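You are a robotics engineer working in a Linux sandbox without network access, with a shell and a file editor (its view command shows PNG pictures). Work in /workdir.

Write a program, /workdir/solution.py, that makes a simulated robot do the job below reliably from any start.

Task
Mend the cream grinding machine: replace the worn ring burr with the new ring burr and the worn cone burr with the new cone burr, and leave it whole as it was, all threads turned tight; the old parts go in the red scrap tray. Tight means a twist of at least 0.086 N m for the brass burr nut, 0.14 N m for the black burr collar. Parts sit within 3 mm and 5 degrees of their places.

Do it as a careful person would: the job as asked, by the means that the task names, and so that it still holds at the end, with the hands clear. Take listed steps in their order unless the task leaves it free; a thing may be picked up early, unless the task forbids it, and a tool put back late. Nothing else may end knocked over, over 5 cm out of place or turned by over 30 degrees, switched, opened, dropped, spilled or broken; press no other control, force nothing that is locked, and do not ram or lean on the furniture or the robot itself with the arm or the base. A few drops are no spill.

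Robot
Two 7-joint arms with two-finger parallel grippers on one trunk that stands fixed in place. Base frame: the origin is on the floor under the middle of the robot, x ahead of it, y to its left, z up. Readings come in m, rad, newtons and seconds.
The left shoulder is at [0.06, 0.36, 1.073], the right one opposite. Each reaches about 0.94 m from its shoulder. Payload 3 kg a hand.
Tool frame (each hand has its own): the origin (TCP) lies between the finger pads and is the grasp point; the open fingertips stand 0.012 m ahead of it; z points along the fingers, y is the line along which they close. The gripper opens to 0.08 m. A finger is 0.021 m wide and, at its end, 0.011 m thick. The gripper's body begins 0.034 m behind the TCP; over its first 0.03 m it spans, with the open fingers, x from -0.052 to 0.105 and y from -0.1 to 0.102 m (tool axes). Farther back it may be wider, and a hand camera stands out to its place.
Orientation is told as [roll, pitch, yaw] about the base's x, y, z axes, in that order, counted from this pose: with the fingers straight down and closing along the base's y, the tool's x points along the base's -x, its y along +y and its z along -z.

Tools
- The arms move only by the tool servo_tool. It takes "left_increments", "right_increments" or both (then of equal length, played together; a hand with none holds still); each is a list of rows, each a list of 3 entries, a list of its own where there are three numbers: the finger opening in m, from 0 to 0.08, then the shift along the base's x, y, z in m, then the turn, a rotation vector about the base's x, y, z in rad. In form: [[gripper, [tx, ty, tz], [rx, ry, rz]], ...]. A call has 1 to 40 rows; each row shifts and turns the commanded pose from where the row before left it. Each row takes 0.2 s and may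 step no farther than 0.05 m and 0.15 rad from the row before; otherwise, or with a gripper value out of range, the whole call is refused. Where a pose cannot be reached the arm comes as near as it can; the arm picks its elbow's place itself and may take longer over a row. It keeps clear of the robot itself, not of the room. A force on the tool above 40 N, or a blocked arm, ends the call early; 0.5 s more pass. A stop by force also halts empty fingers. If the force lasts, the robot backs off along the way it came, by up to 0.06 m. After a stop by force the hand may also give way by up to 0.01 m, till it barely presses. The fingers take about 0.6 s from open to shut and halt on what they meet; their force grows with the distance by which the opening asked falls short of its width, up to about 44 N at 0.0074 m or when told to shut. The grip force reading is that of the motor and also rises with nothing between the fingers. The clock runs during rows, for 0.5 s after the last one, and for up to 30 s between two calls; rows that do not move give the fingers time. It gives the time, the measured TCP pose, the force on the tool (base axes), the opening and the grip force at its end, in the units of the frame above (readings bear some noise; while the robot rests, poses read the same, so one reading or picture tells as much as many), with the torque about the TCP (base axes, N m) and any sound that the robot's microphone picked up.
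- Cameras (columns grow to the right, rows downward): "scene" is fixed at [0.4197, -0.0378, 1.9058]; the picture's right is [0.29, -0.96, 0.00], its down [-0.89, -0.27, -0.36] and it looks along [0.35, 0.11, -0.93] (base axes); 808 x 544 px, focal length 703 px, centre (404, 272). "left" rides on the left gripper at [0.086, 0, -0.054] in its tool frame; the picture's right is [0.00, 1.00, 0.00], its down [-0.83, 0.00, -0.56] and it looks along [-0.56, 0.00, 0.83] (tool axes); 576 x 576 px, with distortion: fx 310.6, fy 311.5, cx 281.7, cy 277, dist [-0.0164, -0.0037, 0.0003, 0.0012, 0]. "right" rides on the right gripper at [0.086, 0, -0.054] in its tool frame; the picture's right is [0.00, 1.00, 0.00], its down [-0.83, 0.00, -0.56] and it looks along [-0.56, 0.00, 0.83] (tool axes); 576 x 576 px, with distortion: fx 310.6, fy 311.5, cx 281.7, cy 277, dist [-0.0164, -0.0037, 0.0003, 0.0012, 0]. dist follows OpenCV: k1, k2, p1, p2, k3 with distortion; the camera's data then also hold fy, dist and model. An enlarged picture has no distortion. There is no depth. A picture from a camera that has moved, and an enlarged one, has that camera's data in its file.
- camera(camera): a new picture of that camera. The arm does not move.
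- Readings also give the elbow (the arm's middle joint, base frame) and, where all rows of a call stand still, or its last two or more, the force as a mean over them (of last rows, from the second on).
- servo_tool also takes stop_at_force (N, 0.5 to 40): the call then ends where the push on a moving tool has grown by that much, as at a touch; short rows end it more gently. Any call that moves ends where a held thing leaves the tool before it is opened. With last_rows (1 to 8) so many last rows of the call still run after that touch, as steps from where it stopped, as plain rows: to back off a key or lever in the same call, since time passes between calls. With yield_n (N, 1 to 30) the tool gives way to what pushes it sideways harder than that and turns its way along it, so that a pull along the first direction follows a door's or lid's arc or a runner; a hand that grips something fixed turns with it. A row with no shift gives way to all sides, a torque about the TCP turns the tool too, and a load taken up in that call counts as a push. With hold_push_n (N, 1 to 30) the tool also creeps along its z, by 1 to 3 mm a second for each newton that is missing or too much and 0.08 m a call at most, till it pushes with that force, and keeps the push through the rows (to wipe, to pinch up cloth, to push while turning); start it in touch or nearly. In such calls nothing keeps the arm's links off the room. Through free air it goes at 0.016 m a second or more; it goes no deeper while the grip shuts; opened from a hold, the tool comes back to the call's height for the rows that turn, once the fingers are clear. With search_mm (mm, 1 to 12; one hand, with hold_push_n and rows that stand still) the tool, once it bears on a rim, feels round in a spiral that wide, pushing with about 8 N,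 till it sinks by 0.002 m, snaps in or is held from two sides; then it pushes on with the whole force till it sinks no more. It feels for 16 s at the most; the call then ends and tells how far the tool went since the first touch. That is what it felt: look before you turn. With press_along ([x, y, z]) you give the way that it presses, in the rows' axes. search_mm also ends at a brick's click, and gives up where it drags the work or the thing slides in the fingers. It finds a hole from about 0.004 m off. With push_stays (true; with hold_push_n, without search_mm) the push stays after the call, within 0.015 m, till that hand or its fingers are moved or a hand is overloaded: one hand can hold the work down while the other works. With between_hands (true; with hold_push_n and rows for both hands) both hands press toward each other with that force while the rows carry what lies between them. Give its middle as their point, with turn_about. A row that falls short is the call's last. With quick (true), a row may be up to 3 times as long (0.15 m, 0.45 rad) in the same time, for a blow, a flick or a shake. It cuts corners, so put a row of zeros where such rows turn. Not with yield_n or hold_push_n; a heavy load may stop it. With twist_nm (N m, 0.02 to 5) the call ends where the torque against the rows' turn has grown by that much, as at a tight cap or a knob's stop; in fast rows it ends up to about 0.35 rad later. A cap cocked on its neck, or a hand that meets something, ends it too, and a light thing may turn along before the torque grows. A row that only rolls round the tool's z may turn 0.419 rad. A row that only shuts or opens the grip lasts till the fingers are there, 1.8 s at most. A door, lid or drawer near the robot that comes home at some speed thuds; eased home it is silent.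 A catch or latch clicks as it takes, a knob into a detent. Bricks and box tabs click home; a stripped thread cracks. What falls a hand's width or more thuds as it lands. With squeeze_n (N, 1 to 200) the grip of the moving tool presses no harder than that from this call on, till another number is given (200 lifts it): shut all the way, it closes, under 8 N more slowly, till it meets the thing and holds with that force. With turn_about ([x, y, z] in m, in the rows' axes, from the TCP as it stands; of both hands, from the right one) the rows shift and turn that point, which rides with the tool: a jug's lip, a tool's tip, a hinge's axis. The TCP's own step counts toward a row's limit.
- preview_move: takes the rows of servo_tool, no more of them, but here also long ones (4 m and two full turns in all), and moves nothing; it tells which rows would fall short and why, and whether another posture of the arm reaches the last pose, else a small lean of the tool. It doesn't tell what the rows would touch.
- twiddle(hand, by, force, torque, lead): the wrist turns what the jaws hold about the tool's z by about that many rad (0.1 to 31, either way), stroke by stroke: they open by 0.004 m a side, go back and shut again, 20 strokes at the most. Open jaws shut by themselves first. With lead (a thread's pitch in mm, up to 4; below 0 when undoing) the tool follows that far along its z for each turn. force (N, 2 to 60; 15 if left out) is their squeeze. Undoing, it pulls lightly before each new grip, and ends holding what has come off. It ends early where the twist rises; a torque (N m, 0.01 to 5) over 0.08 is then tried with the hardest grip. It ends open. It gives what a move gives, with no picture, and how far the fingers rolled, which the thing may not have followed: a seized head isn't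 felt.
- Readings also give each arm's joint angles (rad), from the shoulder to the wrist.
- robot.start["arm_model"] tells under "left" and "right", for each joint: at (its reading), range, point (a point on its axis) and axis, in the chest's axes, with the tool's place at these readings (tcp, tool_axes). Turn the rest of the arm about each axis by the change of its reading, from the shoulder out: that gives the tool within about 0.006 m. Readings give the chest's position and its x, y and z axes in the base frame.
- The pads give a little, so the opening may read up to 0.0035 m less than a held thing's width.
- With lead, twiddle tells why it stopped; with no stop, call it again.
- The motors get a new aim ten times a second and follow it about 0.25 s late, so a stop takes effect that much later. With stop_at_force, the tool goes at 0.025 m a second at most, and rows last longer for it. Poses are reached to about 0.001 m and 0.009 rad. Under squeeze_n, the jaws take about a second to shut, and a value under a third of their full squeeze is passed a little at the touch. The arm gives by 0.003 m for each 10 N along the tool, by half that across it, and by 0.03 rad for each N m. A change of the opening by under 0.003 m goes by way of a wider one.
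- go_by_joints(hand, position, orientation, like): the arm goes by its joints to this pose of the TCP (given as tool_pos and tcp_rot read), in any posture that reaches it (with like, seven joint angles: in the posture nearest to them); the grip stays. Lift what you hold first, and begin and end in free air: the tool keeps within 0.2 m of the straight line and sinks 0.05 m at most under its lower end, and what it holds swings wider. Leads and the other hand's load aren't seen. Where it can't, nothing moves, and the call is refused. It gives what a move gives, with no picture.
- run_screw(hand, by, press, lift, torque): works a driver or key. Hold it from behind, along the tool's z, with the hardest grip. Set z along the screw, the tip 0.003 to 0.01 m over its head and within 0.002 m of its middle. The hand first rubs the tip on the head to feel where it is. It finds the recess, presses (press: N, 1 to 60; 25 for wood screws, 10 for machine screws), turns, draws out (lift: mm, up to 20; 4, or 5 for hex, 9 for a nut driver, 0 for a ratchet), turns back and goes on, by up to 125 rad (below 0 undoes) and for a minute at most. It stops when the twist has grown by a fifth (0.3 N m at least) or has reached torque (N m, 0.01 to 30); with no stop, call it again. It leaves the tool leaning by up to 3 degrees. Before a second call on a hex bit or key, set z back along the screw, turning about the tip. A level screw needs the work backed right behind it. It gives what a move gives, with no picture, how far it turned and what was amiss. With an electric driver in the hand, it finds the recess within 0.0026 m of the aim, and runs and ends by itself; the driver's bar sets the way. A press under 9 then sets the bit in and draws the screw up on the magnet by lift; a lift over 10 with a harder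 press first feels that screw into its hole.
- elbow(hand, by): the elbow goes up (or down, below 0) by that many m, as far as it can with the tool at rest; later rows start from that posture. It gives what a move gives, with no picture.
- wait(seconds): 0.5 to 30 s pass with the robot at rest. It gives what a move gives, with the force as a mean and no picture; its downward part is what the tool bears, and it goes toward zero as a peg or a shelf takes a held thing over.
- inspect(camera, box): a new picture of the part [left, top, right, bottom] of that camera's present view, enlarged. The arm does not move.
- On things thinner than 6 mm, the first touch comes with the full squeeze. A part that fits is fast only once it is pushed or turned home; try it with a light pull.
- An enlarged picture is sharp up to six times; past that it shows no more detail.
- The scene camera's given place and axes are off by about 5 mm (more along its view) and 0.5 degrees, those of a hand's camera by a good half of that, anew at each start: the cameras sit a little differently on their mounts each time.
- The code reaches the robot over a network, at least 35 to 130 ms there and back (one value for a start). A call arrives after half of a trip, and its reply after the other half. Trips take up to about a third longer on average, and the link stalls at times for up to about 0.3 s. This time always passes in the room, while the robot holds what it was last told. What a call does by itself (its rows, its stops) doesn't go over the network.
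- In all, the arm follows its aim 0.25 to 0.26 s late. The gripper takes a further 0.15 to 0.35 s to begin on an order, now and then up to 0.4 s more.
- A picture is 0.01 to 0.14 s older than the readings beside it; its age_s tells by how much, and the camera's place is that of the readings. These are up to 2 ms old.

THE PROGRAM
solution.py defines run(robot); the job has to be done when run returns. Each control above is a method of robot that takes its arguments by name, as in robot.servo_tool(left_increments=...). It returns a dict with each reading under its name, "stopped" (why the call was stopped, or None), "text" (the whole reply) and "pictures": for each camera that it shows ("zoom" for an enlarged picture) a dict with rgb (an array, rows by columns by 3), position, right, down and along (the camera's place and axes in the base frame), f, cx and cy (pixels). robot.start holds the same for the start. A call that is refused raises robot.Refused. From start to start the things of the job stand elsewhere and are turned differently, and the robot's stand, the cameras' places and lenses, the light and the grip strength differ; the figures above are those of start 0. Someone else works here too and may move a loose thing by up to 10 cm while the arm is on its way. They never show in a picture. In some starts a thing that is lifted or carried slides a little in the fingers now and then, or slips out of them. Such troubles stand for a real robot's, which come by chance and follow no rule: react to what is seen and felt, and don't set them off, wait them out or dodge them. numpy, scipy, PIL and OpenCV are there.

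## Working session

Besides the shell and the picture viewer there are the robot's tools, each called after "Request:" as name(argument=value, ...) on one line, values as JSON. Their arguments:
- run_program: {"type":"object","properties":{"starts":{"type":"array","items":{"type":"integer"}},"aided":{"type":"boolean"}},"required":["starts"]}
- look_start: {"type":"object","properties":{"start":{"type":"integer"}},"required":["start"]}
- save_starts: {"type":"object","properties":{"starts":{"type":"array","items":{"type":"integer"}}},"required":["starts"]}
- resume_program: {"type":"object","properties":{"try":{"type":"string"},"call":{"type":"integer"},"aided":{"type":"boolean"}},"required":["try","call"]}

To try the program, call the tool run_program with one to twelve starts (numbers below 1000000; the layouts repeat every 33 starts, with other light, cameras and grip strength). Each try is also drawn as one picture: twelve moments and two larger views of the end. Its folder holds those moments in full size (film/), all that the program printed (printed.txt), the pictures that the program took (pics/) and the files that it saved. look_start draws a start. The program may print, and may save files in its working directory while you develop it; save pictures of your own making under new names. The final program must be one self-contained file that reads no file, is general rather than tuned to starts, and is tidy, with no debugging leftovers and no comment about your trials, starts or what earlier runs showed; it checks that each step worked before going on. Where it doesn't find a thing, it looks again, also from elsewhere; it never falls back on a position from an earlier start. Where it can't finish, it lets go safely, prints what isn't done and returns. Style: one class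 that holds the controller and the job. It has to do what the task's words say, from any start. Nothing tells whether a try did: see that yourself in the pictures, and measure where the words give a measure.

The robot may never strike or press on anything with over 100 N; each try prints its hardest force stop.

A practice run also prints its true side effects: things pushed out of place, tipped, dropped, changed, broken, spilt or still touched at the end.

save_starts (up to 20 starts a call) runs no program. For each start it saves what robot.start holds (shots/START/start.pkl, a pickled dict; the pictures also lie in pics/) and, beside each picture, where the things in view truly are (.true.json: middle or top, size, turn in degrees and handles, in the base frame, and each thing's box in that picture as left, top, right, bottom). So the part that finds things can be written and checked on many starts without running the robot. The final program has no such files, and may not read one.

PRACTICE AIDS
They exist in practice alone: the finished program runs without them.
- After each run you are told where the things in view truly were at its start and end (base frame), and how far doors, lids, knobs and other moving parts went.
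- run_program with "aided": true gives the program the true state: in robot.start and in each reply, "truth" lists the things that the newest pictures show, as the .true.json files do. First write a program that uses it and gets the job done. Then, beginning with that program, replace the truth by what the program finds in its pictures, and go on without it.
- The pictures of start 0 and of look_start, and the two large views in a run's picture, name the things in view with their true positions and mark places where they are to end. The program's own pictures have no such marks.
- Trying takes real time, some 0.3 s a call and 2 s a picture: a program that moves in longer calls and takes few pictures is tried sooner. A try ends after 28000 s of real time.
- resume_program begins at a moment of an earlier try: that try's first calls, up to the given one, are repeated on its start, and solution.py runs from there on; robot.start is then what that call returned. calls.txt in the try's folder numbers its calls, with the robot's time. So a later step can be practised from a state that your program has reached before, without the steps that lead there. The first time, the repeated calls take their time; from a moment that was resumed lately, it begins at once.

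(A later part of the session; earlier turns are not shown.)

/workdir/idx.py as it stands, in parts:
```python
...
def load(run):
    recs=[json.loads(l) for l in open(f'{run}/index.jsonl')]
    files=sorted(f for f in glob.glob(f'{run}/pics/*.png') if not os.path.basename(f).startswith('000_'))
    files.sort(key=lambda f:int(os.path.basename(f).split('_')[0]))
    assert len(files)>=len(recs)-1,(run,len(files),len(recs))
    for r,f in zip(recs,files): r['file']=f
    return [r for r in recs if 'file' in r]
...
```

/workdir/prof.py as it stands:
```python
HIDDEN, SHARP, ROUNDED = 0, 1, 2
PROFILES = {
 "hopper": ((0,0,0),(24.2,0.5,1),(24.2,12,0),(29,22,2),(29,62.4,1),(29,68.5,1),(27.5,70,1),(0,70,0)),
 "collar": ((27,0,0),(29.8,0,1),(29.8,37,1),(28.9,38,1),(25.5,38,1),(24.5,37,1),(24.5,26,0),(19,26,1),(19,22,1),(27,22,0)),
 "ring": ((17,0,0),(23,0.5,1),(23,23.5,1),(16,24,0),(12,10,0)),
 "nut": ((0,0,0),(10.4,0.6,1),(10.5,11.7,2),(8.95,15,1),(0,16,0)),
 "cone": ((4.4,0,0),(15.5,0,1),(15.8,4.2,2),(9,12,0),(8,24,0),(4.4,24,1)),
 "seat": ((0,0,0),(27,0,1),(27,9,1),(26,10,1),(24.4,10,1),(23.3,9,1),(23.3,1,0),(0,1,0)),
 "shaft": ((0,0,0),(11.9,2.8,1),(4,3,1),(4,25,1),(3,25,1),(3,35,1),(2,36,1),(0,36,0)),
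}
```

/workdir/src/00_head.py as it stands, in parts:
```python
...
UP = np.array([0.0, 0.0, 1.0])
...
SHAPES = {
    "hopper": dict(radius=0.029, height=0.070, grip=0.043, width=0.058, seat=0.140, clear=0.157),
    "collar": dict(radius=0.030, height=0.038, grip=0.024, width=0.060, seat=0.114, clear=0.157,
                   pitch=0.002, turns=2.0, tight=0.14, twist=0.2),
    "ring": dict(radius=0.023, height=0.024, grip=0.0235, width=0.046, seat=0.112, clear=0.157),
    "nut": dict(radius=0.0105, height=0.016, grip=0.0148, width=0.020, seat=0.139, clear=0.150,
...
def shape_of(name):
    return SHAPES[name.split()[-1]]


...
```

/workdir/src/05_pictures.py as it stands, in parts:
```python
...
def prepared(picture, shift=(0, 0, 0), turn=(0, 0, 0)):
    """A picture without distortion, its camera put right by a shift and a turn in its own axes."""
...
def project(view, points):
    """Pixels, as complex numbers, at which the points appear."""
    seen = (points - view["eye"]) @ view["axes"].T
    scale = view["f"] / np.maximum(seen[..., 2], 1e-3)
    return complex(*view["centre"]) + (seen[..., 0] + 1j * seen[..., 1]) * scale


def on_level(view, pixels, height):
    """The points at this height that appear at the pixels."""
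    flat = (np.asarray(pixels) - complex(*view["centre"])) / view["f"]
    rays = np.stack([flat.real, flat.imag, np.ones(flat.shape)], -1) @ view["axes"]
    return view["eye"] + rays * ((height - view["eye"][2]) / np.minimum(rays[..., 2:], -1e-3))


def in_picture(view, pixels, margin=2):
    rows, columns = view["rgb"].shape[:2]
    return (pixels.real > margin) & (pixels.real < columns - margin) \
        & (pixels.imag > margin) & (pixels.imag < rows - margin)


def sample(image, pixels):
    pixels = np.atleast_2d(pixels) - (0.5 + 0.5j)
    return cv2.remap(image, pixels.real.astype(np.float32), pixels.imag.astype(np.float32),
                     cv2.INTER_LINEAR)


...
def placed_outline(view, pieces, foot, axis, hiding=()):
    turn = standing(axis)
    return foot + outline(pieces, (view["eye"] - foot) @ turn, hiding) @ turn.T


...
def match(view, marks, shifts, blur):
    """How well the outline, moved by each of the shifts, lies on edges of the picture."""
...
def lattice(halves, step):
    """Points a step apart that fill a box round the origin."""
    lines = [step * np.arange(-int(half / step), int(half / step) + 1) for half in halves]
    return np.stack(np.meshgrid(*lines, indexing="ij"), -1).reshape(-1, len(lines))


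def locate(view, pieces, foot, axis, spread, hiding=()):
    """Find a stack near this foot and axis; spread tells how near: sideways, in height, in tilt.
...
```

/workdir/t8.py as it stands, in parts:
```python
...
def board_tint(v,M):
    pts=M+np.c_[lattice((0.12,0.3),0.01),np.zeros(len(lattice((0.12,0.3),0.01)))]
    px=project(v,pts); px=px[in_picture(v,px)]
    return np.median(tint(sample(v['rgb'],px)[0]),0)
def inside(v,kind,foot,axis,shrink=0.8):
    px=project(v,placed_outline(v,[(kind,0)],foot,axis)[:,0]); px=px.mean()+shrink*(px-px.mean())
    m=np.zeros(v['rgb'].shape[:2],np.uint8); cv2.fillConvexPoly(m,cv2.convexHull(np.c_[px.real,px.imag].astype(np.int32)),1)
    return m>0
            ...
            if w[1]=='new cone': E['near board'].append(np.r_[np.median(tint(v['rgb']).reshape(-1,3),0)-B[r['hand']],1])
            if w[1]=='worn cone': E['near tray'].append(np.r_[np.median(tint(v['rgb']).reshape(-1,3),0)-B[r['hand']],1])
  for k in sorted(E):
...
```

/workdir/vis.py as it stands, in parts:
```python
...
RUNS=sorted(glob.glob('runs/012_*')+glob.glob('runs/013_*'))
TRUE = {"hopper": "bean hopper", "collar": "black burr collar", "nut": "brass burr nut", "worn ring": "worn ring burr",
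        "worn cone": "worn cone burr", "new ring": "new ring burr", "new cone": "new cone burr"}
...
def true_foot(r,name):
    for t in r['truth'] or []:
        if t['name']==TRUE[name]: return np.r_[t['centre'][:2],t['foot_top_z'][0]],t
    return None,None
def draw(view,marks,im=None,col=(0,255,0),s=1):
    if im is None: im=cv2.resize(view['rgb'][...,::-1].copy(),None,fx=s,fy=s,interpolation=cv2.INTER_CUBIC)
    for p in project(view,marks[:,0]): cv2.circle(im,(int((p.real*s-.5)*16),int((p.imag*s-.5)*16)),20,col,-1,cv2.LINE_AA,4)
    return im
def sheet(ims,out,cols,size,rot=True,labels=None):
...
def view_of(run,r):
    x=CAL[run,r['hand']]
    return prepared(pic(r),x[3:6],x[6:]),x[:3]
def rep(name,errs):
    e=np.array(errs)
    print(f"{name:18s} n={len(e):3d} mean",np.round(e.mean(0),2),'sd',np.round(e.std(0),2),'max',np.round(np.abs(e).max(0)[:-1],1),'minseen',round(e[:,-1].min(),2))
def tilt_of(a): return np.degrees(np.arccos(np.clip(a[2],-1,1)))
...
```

View /workdir/v/a.png

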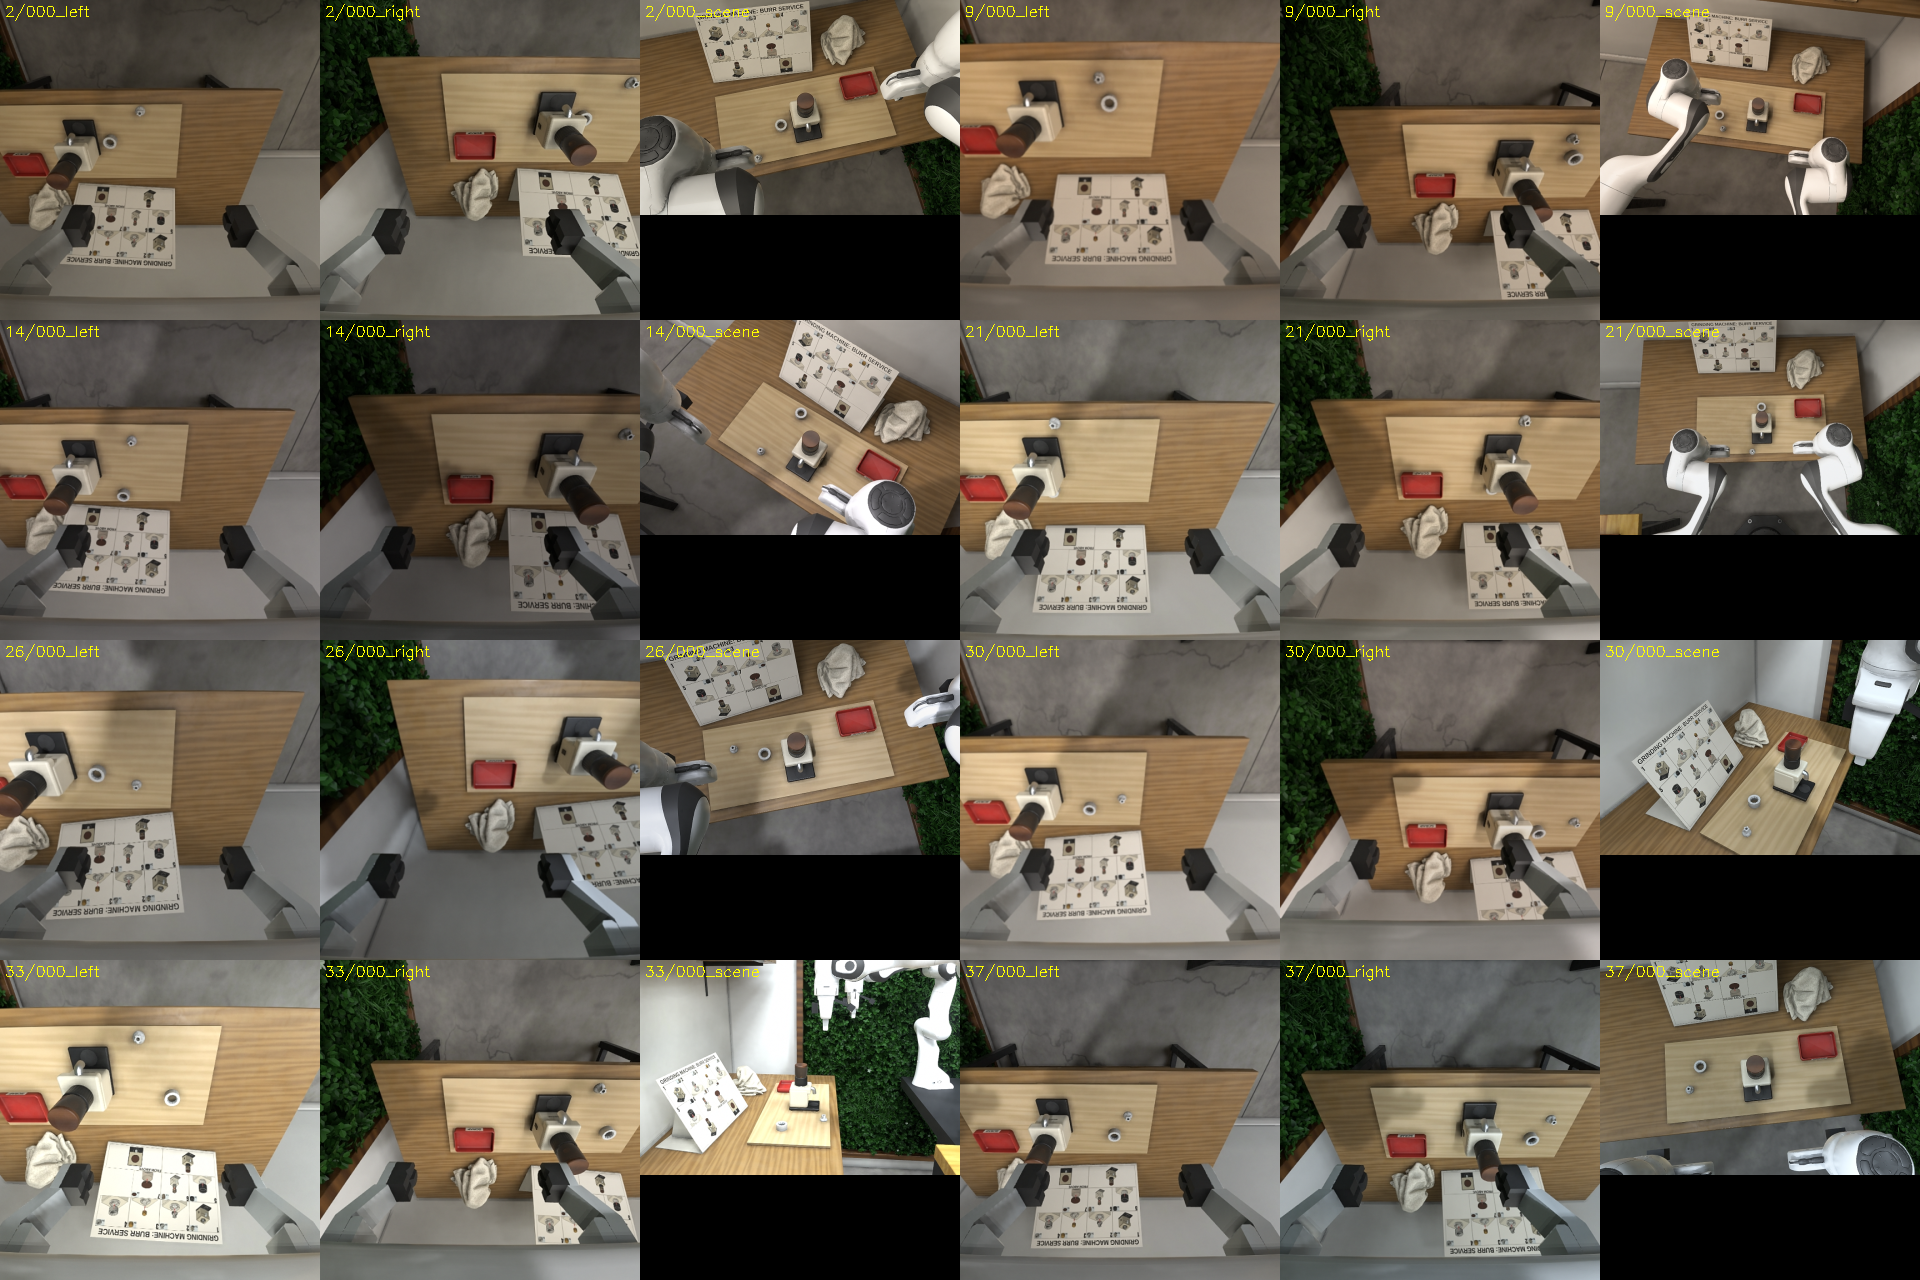

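```bash
cd /workdir && cat >> src/05_pictures.py <<'EOF'


def sweep(view, pieces, middle, halves):
    """The place on a level stretch at which an upright stack fits the picture best."""
    shifts = lattice((0.03, 0.03, 0.0), 0.003)
    best = (-1.0, middle)
    for tile in middle + lattice((*halves, 0.0), 0.06):
        if in_picture(view, project(view, tile + 0.15 * UP), -30):
            score = match(view, placed_outline(view, pieces, tile, UP)[::4], shifts, 1.6)
            best = max(best, (score.max(), tile + shifts[np.argmax(score)]), key=lambda pair: pair[0])
    return best


def rectangle(half_x, half_y, height, shift=0.0):
    """The outline of a level rectangle, without its rounded corners."""
    marks = []
    for side, share in itertools.product((-1, 1), np.linspace(-0.85, 0.85, 24)):
        marks.append([(shift + side * half_x, s * half_y, height) for s in (share, share + 0.01)])
        marks.append([(shift + s * half_x, side * half_y, height) for s in (share, share + 0.01)])
    return np.array(marks)


def fit_flat(views, marks, middle, halves, yaws):
    """The place and yaw at which an outline that stands level fits the pictures best."""
    shifts = lattice((*halves, 0.0), 0.003)
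    for blur in (2.5, 1.2):
        turned = [middle + marks @ Rotation.from_euler("z", yaw).as_matrix().T for yaw in yaws]
        score = np.array([sum(match(view, each, shifts, blur) for view in views) for each in turned])
        k, j = np.unravel_index(np.argmax(score), score.shape)
        middle, yaw = middle + shifts[j], yaws[k]
        shifts, yaws = lattice((0.004, 0.004, 0.0), 0.001), yaw + np.linspace(-1, 1, 9) * (yaws[1] - yaws[0])
    return middle, yaw, score.max()


def tint(rgb):
    """Brightness, redness and blueness, as logarithms."""
    red, green, blue = np.moveaxis(np.log(rgb.astype(np.float32) + 8), -1, 0)
    return np.stack([green, red - green, blue - green], -1)
EOF
cat > t9.py <<'EOF'
from vis import *
import time
STACK=[("collar",0.114),("hopper",0.140)]
for s in range(0,40):
    st=pickle.load(open(f'shots/{s}/start.pkl','rb'))
    tr={}
    for c in ('left','right','scene'):
        for t in json.load(open(f'shots/{s}/pics/000_{c}.true.json')): tr[t['name']]=t
    M=np.r_[tr['black burr collar']['centre'][:2],0.752] if 'black burr collar' in tr else np.r_[tr['bean hopper']['centre'][:2],0.752]
    out=[];t0=time.time()
    for c in ('left','right','scene'):
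        v=prepared(st['pictures'][c])
        sc,p=sweep(v,STACK,np.array([0.72,0,0.75]),(0.25,0.45))
        out.append(f"{c[0]} {sc:.2f} {np.linalg.norm(p-M)*1000:4.0f}")
    print(s,M[:2],np.round(st['chest position'],3),out,round(time.time()-t0,1),[(n[:8],t['tilt']) for n,t in tr.items() if t.get('tilt',0)>0])
EOF
python3 -c "
import json;print(json.load(open('/workdir/shots/5/pics/000_left.true.json')).__class__)"; python3 t9.py
```

```text
<class 'dict'>Traceback (most recent call last):
  File "/workdir/t9.py", line 8, in <module>
    for t in json.load(open(f'shots/{s}/pics/000_{c}.true.json')): tr[t['name']]=t
                                                                      ~^^^^^^^^
TypeError: string indices must be integers, not 'str'
```

```bash
cd /workdir && python3 -c "
import json;d=json.load(open('/workdir/shots/5/pics/000_left.true.json'));print({k:str(v)[:200] for k,v in d.items()})"; sed -i "s/.true.json')): tr/.true.json'))['things']: tr/" t9.py; python3 t9.py
```

```text
{'time_s': '0.0', 'things': "[{'name': 'new cone burr', 'centre': [0.759, 0.021, 0.764], 'size': [0.032, 0.032, 0.024], 'yaw': -59.0, 'tilt': 0, 'foot_top_z': [0.752, 0.776], 'box': [169, 232, 190, 255]}, {'name': 'new ring burr'"}
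0 [0.763 0.06 ] [ 0.    -0.     1.073] ['l 0.52    3', 'r 0.52    5', 's 0.64    3'] 2.2 []
1 [0.713 0.01 ] [-0.    -0.     1.073] ['l 0.51    2', 'r 0.45    3', 's 0.62   15'] 2.4 [('new cone', 39)]
2 [0.763 0.06 ] [-0.     0.     1.073] ['l 0.50    4', 'r 0.56    7', 's 0.65   12'] 3.5 []
3 [ 0.763 -0.04 ] [-0.    -0.     1.073] ['l 0.34    5', 'r 0.33    2', 's 0.51   10'] 3.5 []
4 [ 0.763 -0.04 ] [ 0.    -0.     1.073] ['l 0.48    5', 'r 0.53    2', 's 0.63    2'] 3.8 []
5 [ 0.713 -0.09 ] [-0.    -0.     1.073] ['l 0.39    3', 'r 0.51    6', 's 0.62   14'] 3.5 []
6 [ 0.763 -0.04 ] [-0.     0.     1.073] ['l 0.49    5', 'r 0.52    3', 's 0.50   10'] 3.2 []
7 [0.713 0.01 ] [ 0.    -0.     1.073] ['l 0.55    2', 'r 0.45    3', 's 0.52   11'] 3.2 []
8 [0.713 0.01 ] [0.    0.    1.073] ['l 0.61    3', 'r 0.48    5', 's 0.61    5'] 2.6 []
9 [ 0.763 -0.04 ] [0.    0.    1.073] ['l 0.53    5', 'r 0.39    3', 's 0.63   11'] 3.0 []
10 [ 0.713 -0.04 ] [-0.     0.     1.073] ['l 0.50    7', 'r 0.48    8', 's 0.64   10'] 3.1 []
11 [ 0.713 -0.09 ] [ 0.    -0.     1.073] ['l 0.52    4', 'r 0.48    6', 's 0.60    9'] 3.0 []
12 [0.713 0.06 ] [-0.    -0.     1.073] ['l 0.50    2', 'r 0.44    5', 's 0.62    9'] 2.8 [('new ring', 26)]
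13 [ 0.763 -0.04 ] [ 0.    -0.     1.073] ['l 0.53    2', 'r 0.36  235', 's 0.60    8'] 2.9 []
14 [0.713 0.01 ] [-0.    -0.     1.073] ['l 0.52    2', 'r 0.49    7', 's 0.63   15'] 2.5 []
15 [0.713 0.01 ] [-0.     0.     1.073] ['l 0.56    7', 'r 0.30  365', 's 0.49    5'] 2.8 []
16 [0.713 0.01 ] [-0.    -0.     1.073] ['l 0.44    3', 'r 0.55    5', 's 0.64    5'] 2.4 []
17 [0.713 0.01 ] [ 0.    -0.     1.073] ['l 0.54    5', 'r 0.50    5', 's 0.63    9'] 2.9 []
18 [0.763 0.01 ] [ 0.    -0.     1.073] ['l 0.52    8', 'r 0.53    6', 's 0.63    9'] 2.6 []
19 [0.763 0.06 ] [-0.     0.     1.073] ['l 0.52    6', 'r 0.52    4', 's 0.39   12'] 2.4 []
20 [ 0.713 -0.04 ] [-0.     0.     1.073] ['l 0.48    5', 'r 0.48    2', 's 0.48   23'] 2.6 []
21 [0.713 0.01 ] [-0.     0.     1.073] ['l 0.54    6', 'r 0.53    5', 's 0.61    6'] 3.2 []
22 [0.713 0.01 ] [0.    0.    1.073] ['l 0.53    6', 'r 0.50    2', 's 0.61    3'] 3.0 []
23 [0.763 0.01 ] [0.    0.    1.073] ['l 0.48    3', 'r 0.47    2', 's 0.65    9'] 2.9 []
24 [0.763 0.01 ] [ 0.    -0.     1.073] ['l 0.50    5', 'r 0.42    3', 's 0.65   18'] 3.2 []
25 [0.713 0.06 ] [-0.    -0.     1.073] ['l 0.33  333', 'r 0.55    5', 's 0.63    9'] 3.7 []
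26 [0.713 0.01 ] [0.    0.    1.073] ['l 0.40    5', 'r 0.54    5', 's 0.66   11'] 3.5 []
27 [0.713 0.01 ] [-0.     0.     1.073] ['l 0.47    5', 'r 0.54    3', 's 0.62   10'] 3.4 []
28 [0.713 0.01 ] [-0.    -0.     1.073] ['l 0.50    5', 'r 0.34  242', 's 0.61    6'] 3.7 []
29 [0.713 0.01 ] [-0.     0.     1.073] ['l 0.53    5', 'r 0.45    7', 's 0.64    7'] 3.9 []
30 [ 0.763 -0.04 ] [0.    0.    1.073] ['l 0.52    5', 'r 0.28  174', 's 0.52   11'] 3.4 []
31 [0.713 0.06 ] [0.    0.    1.073] ['l 0.55    4', 'r 0.47    9', 's 0.51   12'] 3.8 []
32 [ 0.763 -0.04 ] [-0.     0.     1.073] ['l 0.48    8', 'r 0.50    5', 's 0.61    2'] 3.2 []
33 [0.763 0.06 ] [ 0.    -0.     1.073] ['l 0.57    3', 'r 0.43    7', 's 0.41    8'] 3.0 []
34 [0.713 0.01 ] [ 0.    -0.     1.073] ['l 0.46   11', 'r 0.40   11', 's 0.61    6'] 3.6 [('new cone', 39)]
35 [0.763 0.06 ] [ 0.    -0.     1.073] ['l 0.32    4', 'r 0.50    7', 's 0.65    6'] 2.7 []
36 [ 0.763 -0.04 ] [-0.     0.     1.073] ['l 0.49    6', 'r 0.34  248', 's 0.54   17'] 2.6 []
37 [ 0.763 -0.04 ] [-0.     0.     1.073] ['l 0.39    6', 'r 0.41    6', 's 0.66    2'] 4.1 []
38 [ 0.713 -0.09 ] [0.    0.    1.073] ['l 0.48    6', 'r 0.42    4', 's 0.63    8'] 3.5 []
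39 [ 0.763 -0.04 ] [-0.    -0.     1.073] ['l 0.51   11', 'r 0.51   10', 's 0.60   14'] 2.6 []
```

```bash
cd /workdir && cat > t10.py <<'EOF'
from vis import *
import time
TINTS={"new":((-0.15,-0.10,0.2),(0.45,0.05,0.07)),"nut":((-0.55,0.13,-0.58),(0.45,0.08,0.16)),
 "collar":((-1.45,0.02,-0.03),(0.4,0.08,0.13)),"hopper":((-1.0,0.1,0.07),(0.35,0.12,0.1)),"worn":((-1.45,0.26,-0.02),(0.4,0.15,0.1))}
def likeness(view,name,board):
    mean,sd=TINTS[name.split()[0]]
    return np.exp(-0.5*np.sum(((tint(view['rgb'])-board-mean)/sd)**2,-1)).astype(np.float32)
def disc(r):
    k=cv2.getStructuringElement(cv2.MORPH_ELLIPSE,(2*r+1,)*2).astype(np.float32); return k/k.sum()
def blobs(view,name,board,middle,halves):
    shape=shape_of(name); step=0.002
    spots=middle+lattice((*halves,0),step)
    spots=spots.reshape(2*int(halves[0]/step)+1,-1,3)
    px=project(view,spots+shape['height']/2*UP)
    like=sample(likeness(view,name,board),px)
    r=int(shape['radius']/step)
    inner=cv2.filter2D(like,-1,disc(r)); outer=cv2.filter2D(like,-1,disc(int(1.8*r)))
    score=inner-2.0*(outer*3.24-inner)/2.24
    peaks=(score==cv2.dilate(score,np.ones((2*r+1,)*2)))&(score>0.08)
    o=np.argsort(-score[peaks])
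    return spots[peaks][o],score[peaks][o]
if __name__=='__main__':
  ims=[]
  for run in RUNS:
    recs=idx.load(run); M0=true_foot(recs[1],'collar')[0]-0.114*UP
    sv=[r for r in recs if r['tag']=='survey']; views=[view_of(run,r)[0] for r in sv]
    t0=time.time()
    body=np.vstack([rectangle(0.049,0.049,0.111),rectangle(0.07,0.0525,0.012,-0.018)])
    m,yaw,s1=fit_flat(views,body,M0,(0,0),np.radians(np.arange(-180,180,4.)))
    b,byaw,s2=fit_flat(views,rectangle(0.155,0.34,0),M0,(0.08,0.12),yaw+np.radians(np.arange(-6,6.1,1.5)))
    v=views[1]
    pts=b+lattice((0.12,0.3,0),0.01); 
    B=[]
    for v in views:
        px=project(v,pts); px=px[in_picture(v,px)]; B.append(np.median(tint(sample(v['rgb'],px)[0]),0))
    red=(tint(v['rgb'])-B[1])[...,1]>0.45
    n,labs,stats,cen=cv2.connectedComponentsWithStats(red.astype(np.uint8)); k=1+np.argmax(stats[1:,4])
    g=on_level(v,complex(*cen[k]),M0[2]+0.015)-0.015*UP
    t,tyaw,s3=fit_flat([v],rectangle(0.0485,0.0685,0.026),g,(0.02,0.02),np.radians(np.arange(-90,90,4.)))
    print(run[5:],np.round((m-M0)*1000,1)[:2],round(np.degrees(yaw),1),round(s1,2),'|',np.round((b-M0)*1000,1)[:2],round(np.degrees(byaw),1),round(s2,2),'|',np.round((t-M0)*1000,1)[:2],round(np.degrees(tyaw),1),round(s3,2),round(time.time()-t0,1))
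    for name in ('new ring','new cone'):
        T=[true_foot(r,name)[1] for r in sv if true_foot(r,name)[1]][0]['centre']
        for v,bt in zip(views,B):
            p,s=blobs(v,name,bt,b,(0.27,0.46))
            d=np.linalg.norm(p[:,:2]-T[:2],axis=1)
            print('     ',name,[f"{'*' if dd<0.012 else ''}{ss:.2f}" for dd,ss in zip(d,s)][:8],end='')
        print()
EOF
python3 t10.py
```

```text
012_start3 [-1.  1.] 0.0 0.58 | [20.  1.] 0.0 0.98 | [  94.2 -244.8] -1.0 0.65 1.2
      new ring ['0.27', '0.20', '*0.19', '0.11']      new ring ['0.20', '0.18', '0.13', '0.11', '0.08']
      new cone ['*0.51', '0.15', '0.09']      new cone ['*0.31', '0.16', '0.08']
012_start8 [-1.  1.] 0.0 0.57 | [21.  0.] 0.0 0.99 | [  96.1 -246.1] 0.0 0.66 1.0
      new ring ['0.30', '0.25', '*0.22', '0.20', '0.17', '0.15', '0.10', '0.10']      new ring ['0.32', '0.29', '0.25', '0.25', '0.17', '0.16', '0.16', '0.15']
      new cone ['*0.48', '0.27', '0.27', '0.20', '0.14', '0.12', '0.10', '0.09']      new cone ['*0.53', '0.33', '0.32', '0.25', '0.21', '0.15', '0.14']
013_start0 [-1.  2.] 0.0 0.57 | [20.  1.] 0.0 0.95 | [  96.  -245.2] -0.0 0.66 0.7
      new ring ['0.27', '0.22', '*0.17', '0.12', '0.08']      new ring ['0.35', '0.22', '0.22', '0.15', '0.14', '0.12', '0.11', '0.08']
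      new cone ['*0.49', '0.16', '0.13', '0.11', '0.09']      new cone ['*0.51', '0.22', '0.21', '0.18', '0.11', '0.11']
013_start1 [0. 1.] 1.0 0.6 | [20.  0.] -0.1 0.97 | [  95.8 -245.1] 0.0 0.65 0.7
      new ring ['*0.25', '0.20', '0.19', '0.11']      new ring ['0.26', '*0.25', '0.15', '0.14', '0.11', '0.09']
      new cone ['*0.39', '0.16', '0.11', '0.11', '0.09']      new cone ['*0.42', '0.20', '0.14', '0.13']
013_start12 [0. 0.] 0.0 0.58 | [20.  0.] 0.0 0.92 | [  95.  -245.4] -2.0 0.64 0.8
      new ring ['0.30', '*0.23', '0.13', '0.12']      new ring ['0.21', '0.19', '0.14', '0.13', '0.12', '0.11', '0.09', '0.09']
      new cone ['*0.57', '0.17', '0.13', '0.11', '0.11']      new cone ['*0.28', '0.19', '0.13', '0.11', '0.08']
013_start13 [-1.  1.] 0.0 0.58 | [20.  0.] 0.0 0.94 | [  93.3 -244.8] -2.0 0.63 0.7
      new ring ['0.25', '*0.24', '0.19', '0.13', '0.09']      new ring ['0.30', '0.22', '0.18', '0.10', '0.09']
      new cone ['*0.48', '0.18', '0.13']      new cone ['*0.49', '0.18', '0.13']
013_start15 [0. 1.] -1.0 0.55 | [20.  0.] 0.1 1.03 | [  94.  -245.5] -1.0 0.64 0.8
      new ring ['*0.23', '0.16', '0.13', '0.12']      new ring ['*0.29', '0.26', '0.18', '0.17', '0.17', '0.12', '0.10', '0.09']
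      new cone ['0.17', '0.15', '0.09']      new cone ['*0.49', '0.18', '0.17', '0.11', '0.09', '0.08']
013_start17 [-1.  1.] 0.0 0.55 | [20.  0.] 0.0 0.96 | [  95.4 -245.4] -0.0 0.65 0.7
      new ring ['0.28', '*0.18', '0.15', '0.11']      new ring ['*0.24', '0.19', '0.16', '0.15', '0.15', '0.12', '0.10', '0.08']
      new cone ['*0.52', '0.27', '0.16', '0.11']      new cone ['0.22', '0.21', '0.17', '0.13', '0.10', '0.10']
013_start2 [0. 1.] 0.0 0.61 | [20.  0.] 0.0 0.95 | [  96.9 -245.5] -0.0 0.65 0.8
      new ring ['0.26', '0.24', '*0.23', '0.12', '0.08']      new ring ['0.23', '0.12', '0.12', '0.10']
      new cone ['*0.48', '0.16', '0.13', '0.12']      new cone ['0.16', '0.14', '0.09']
013_start22 [-1.  0.] 1.0 0.59 | [21. -1.] -0.1 0.95 | [  96.4 -244.7] -0.0 0.64 0.8
      new ring ['0.33', '*0.19', '0.13', '0.12', '0.11', '0.10']      new ring ['0.23', '0.17', '0.14', '0.13', '0.11', '0.08']
      new cone ['*0.48', '0.18', '0.14', '0.11']      new cone ['0.30', '0.18', '0.17', '0.11']
013_start27 [0. 1.] 0.0 0.55 | [20.  1.] 0.0 0.98 | [  95.1 -244.7] 0.0 0.66 0.8
      new ring ['0.27', '*0.22', '0.18', '0.12']      new ring ['0.19', '0.16', '0.12', '0.11', '0.11']
      new cone ['*0.51', '0.14', '0.11']      new cone ['*0.35', '0.15', '0.15']
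013_start32 [-1.  0.] 0.0 0.6 | [20. -1.] 0.0 0.94 | [  94.4 -244.9] -1.0 0.65 0.7
      new ring ['0.33', '*0.24', '0.21', '0.13', '0.08']      new ring ['0.20', '0.20', '0.14', '0.14', '0.08']
      new cone ['*0.60', '0.17', '0.13']      new cone ['0.22', '0.16', '0.12', '0.12', '0.11', '0.09']
013_start5 [0. 0.] 0.0 0.59 | [20.  0.] 0.0 0.97 | [  93.6 -245.1] -1.0 0.65 0.7
      new ring ['0.34', '*0.24', '0.18', '0.16', '0.12', '0.12']      new ring ['0.27', '0.23', '0.20', '0.14', '0.12', '0.10', '0.08']
      new cone ['*0.62', '0.21', '0.17', '0.13', '0.13']      new cone ['0.22', '0.18', '0.16', '0.13', '0.11']
013_start6 [1. 0.] 0.0 0.6 | [21. -1.] 0.4 0.91 | [  94.2 -245.6] 0.0 0.66 0.9
      new ring ['0.34', '0.23', '*0.20', '0.12', '0.11']      new ring ['0.22', '0.19', '0.17', '0.12', '0.12', '0.08']
      new cone ['*0.58', '0.15', '0.14', '0.11']      new cone ['0.22', '0.21', '0.14', '0.10', '0.10', '0.08']
```

```bash
cd /workdir && cat > t11.py <<'EOF'
from vis import *
from t10 import likeness,TINTS
from t8 import board_tint,inside
import collections,time,sys
def directions(n):
    k=np.arange(n)+0.5; z=1-2*k/n; a=k*2.39996
    return np.c_[np.sqrt(1-z*z)*np.cos(a),np.sqrt(1-z*z)*np.sin(a),z]
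def any_way_up(view,kind,middle,spread):
    half=SHAPES[kind]['height']/2
    size=np.std(project(view,placed_outline(view,[(kind,0)],middle-half*UP,UP)[:,0]))
    blur=5.0 if size>55 else 2.5
    step=1.3*blur*np.linalg.norm(middle-view['eye'])/view['f']
    shifts=lattice((2*spread,2*spread,0),max(step,spread/8))@view['axes']
    tried=[]
    for axis in directions(150):
        score=match(view,placed_outline(view,[(kind,0)],middle-half*axis,axis)[::2],shifts,blur)
        tried.append((score.max(),middle+shifts[np.argmax(score)]-half*axis,axis))
    tried.sort(key=lambda t:-t[0])
    return max((locate(view,[(kind,0)],f,a,(0.003,0.004,0.3)) for _,f,a in tried[:5]),key=lambda r:r[2])
if __name__=='__main__':
  E=collections.defaultdict(list);ims=[];lab=[]
  for run in RUNS[int(sys.argv[1])::2][:5]:
    recs=idx.load(run); M0=true_foot(recs[1],'collar')[0]-0.114*UP
    B={r['hand']:board_tint(view_of(run,r)[0],M0) for r in recs if r['tag']=='survey'}
    done=set()
    for r in recs:
        w=r['tag'].split(' ',1)
        if w[0]!='loose': continue
        T,t=true_foot(r,w[1])
        if T is None or (w[1] in done and t['tilt']<2): continue
        done.add(w[1])
        v,off=view_of(run,r); C=np.array(t['centre'])+off
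        for name in ('new ring','new cone','nut','collar','hopper','worn ring','worn cone'):
            kind=name.split()[-1]
            if name!=w[1] and (np.random.rand()<0.75): continue
            g=np.r_[C[:2]+np.random.normal(0,0.002,2),0.752+SHAPES[kind]['height']/2]
            t0=time.time()
            foot,axis,seen=any_way_up(v,kind,g,0.005)
            m=inside(v,kind,foot,axis,0.9); like=likeness(v,name,B[r['hand']])[m].mean() if m.any() else 0
            if name==w[1]:
                e=np.r_[(foot+axis*(SHAPES[kind]['height'] if kind!='hopper' else 0.062)/2-C)*1000,tilt_of(axis)-t['tilt'],like,seen]
                E['+'+name].append(e)
                if t['tilt']>2 or abs(e[3])>4: print(run,name,np.round(e,2),t['tilt'],round(time.time()-t0,1)); ims.append(draw(v,placed_outline(v,[(kind,0)],foot,axis))); lab.append(f'{name} {seen:.2f}')
            elif seen>0.55 and like>0.1: print('  false',run,name,'on',w[1],round(seen,2),round(like,2),round(tilt_of(axis)))
  for k in sorted(E): rep(k,E[k]); print('      min like',round(np.min(E[k],0)[4],2))
  if ims: sheet(ims[:10],f'v/a{sys.argv[1]}.png',5,380,labels=lab)
EOF
(python3 t11.py 0 > o1 & python3 t11.py 1 > o2; wait); cat o1 o2
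```

```text
runs/012_start3 hopper [ 0.38  0.68 -0.03  4.15  0.57  0.62] 0 1.5
runs/012_start3 worn ring [  0.45  -0.24  -0.17 179.78   0.29   0.99] 0 1.4
runs/013_start0 collar [  0.16  -0.01  -1.2  178.33   0.27   0.79] 0 2.0
  false runs/013_start0 hopper on collar 0.61 0.18 132
runs/013_start0 worn ring [ -0.2    0.24  -0.05 179.57   0.36   1.  ] 0 1.4
runs/013_start12 new cone [-0.99 -1.03  0.91  5.    0.68  0.68] 0 1.1
runs/013_start12 new ring [-0.5   0.2   0.58  0.13  0.44  0.98] 25 1.8
  false runs/013_start15 worn cone on hopper 0.61 0.5 122
runs/013_start15 worn ring [  0.41   0.25  -0.12 179.58   0.36   0.99] 0 1.6
  false runs/013_start2 worn ring on hopper 0.64 0.15 158
runs/013_start2 worn ring [  0.06   0.13  -0.38 179.86   0.41   1.  ] 0 1.5
+collar            n=  5 mean [ 0.28  0.51 -0.54 36.5   0.28  0.86] sd [ 0.4   0.36  0.35 70.92  0.02  0.08] max [  1.    1.    1.2 178.3   0.3] minseen 0.79
      min like 0.25
+hopper            n=  5 mean [ 0.12  0.02 -0.17  1.89  0.59  0.78] sd [0.54 0.37 0.42 1.5  0.04 0.15] max [0.9 0.7 1.  4.2 0.6] minseen 0.62
      min like 0.55
+new cone          n=  5 mean [-0.63 -0.24  0.58  1.52  0.6   0.87] sd [0.59 0.81 0.5  1.76 0.09 0.11] max [1.4 1.3 1.3 5.  0.7] minseen 0.68
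      min like 0.42
+new ring          n=  5 mean [-0.2   0.06 -0.02  0.28  0.52  0.99] sd [0.32 0.12 0.34 0.09 0.11 0.01] max [0.6 0.2 0.6 0.4 0.7] minseen 0.98
      min like 0.43
+nut               n=  5 mean [-0.08 -0.1  -0.29  0.72  0.51  0.94] sd [0.39 0.15 0.21 0.17 0.07 0.01] max [0.7 0.3 0.5 1.  0.6] minseen 0.92
      min like 0.4
+worn cone         n=  5 mean [-0.28  0.05  0.23  0.77  0.27  0.86] sd [0.53 0.2  0.23 0.21 0.09 0.02] max [1.  0.4 0.6 1.1 0.4] minseen 0.82
      min like 0.15
+worn ring         n=  5 mean [  0.1    0.21  -0.18 143.84   0.32   0.99] sd [ 0.29  0.28  0.11 71.72  0.08  0.01] max [  0.5   0.6   0.4 179.9   0.4] minseen 0.97
      min like 0.18
runs/012_start8 nut [ -0.18   0.8   -0.32 115.22   0.38   0.72] 0 2.1
runs/012_start8 new cone [-0.45 -0.99 -0.33  5.12  0.7   0.7 ] 0 1.5
  false runs/012_start8 new cone on new ring 0.56 0.32 149
runs/013_start1 worn ring [ -0.22   0.16  -0.37 179.74   0.39   1.  ] 0 1.5
runs/013_start1 new cone [ 2.48  6.48  1.65 -0.74  0.57  0.7 ] 39 1.4
runs/013_start13 new ring [ -0.25  -0.19  -0.22 179.7    0.53   1.  ] 0 2.2
  false runs/013_start17 worn ring on collar 0.71 0.1 155
runs/013_start17 worn ring [  0.32   0.52   0.27 179.68   0.4    1.  ] 0 1.4
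runs/013_start17 new cone [ 2.37 -1.07 -5.69 14.69  0.65  0.81] 0 1.4
runs/013_start22 worn ring [ -0.53   0.1    0.01 179.6    0.47   0.99] 0 1.5
runs/013_start22 new cone [ 0.06 -0.87 -0.43  5.33  0.72  0.68] 0 1.1
runs/013_start22 new ring [  0.04  -0.2   -0.06 179.58   0.46   1.  ] 0 1.4
+collar            n=  5 mean [-0.    0.43 -0.41  1.24  0.26  0.85] sd [0.29 0.23 0.17 0.8  0.04 0.07] max [0.4 0.7 0.6 2.  0.3] minseen 0.78
      min like 0.19
+hopper            n=  5 mean [-0.14  0.17 -0.12  2.14  0.5   0.71] sd [0.39 0.23 0.14 1.   0.07 0.12] max [0.6 0.5 0.3 2.7 0.6] minseen 0.63
      min like 0.38
+new cone          n=  5 mean [ 0.8   0.73 -0.95  4.95  0.68  0.77] sd [1.34 2.91 2.49 5.46 0.06 0.11] max [ 2.5  6.5  5.7 14.7  0.8] minseen 0.68
      min like 0.57
+new ring          n=  4 mean [-0.   -0.06 -0.19 90.    0.5   1.  ] sd [ 0.16  0.16  0.08 89.64  0.03  0.  ] max [  0.3   0.2   0.3 179.7   0.5] minseen 1.0
      min like 0.46
+nut               n=  5 mean [ 0.29  0.44 -0.36 24.34  0.51  0.87] sd [ 0.26  0.39  0.22 45.46  0.12  0.09] max [  0.6   1.    0.7 115.2   0.6] minseen 0.72
      min like 0.35
+worn cone         n=  5 mean [-0.26 -0.37  0.29  1.48  0.2   0.81] sd [0.32 0.34 0.46 1.04 0.03 0.03] max [0.7 0.9 0.8 3.5 0.2] minseen 0.78
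      min like 0.16
+worn ring         n=  5 mean [ -0.11   0.4   -0.13 107.92   0.42   0.99] sd [ 0.36  0.25  0.24 87.87  0.04  0.01] max [  0.5   0.8   0.4 179.7   0.5] minseen 0.98
      min like 0.38
```

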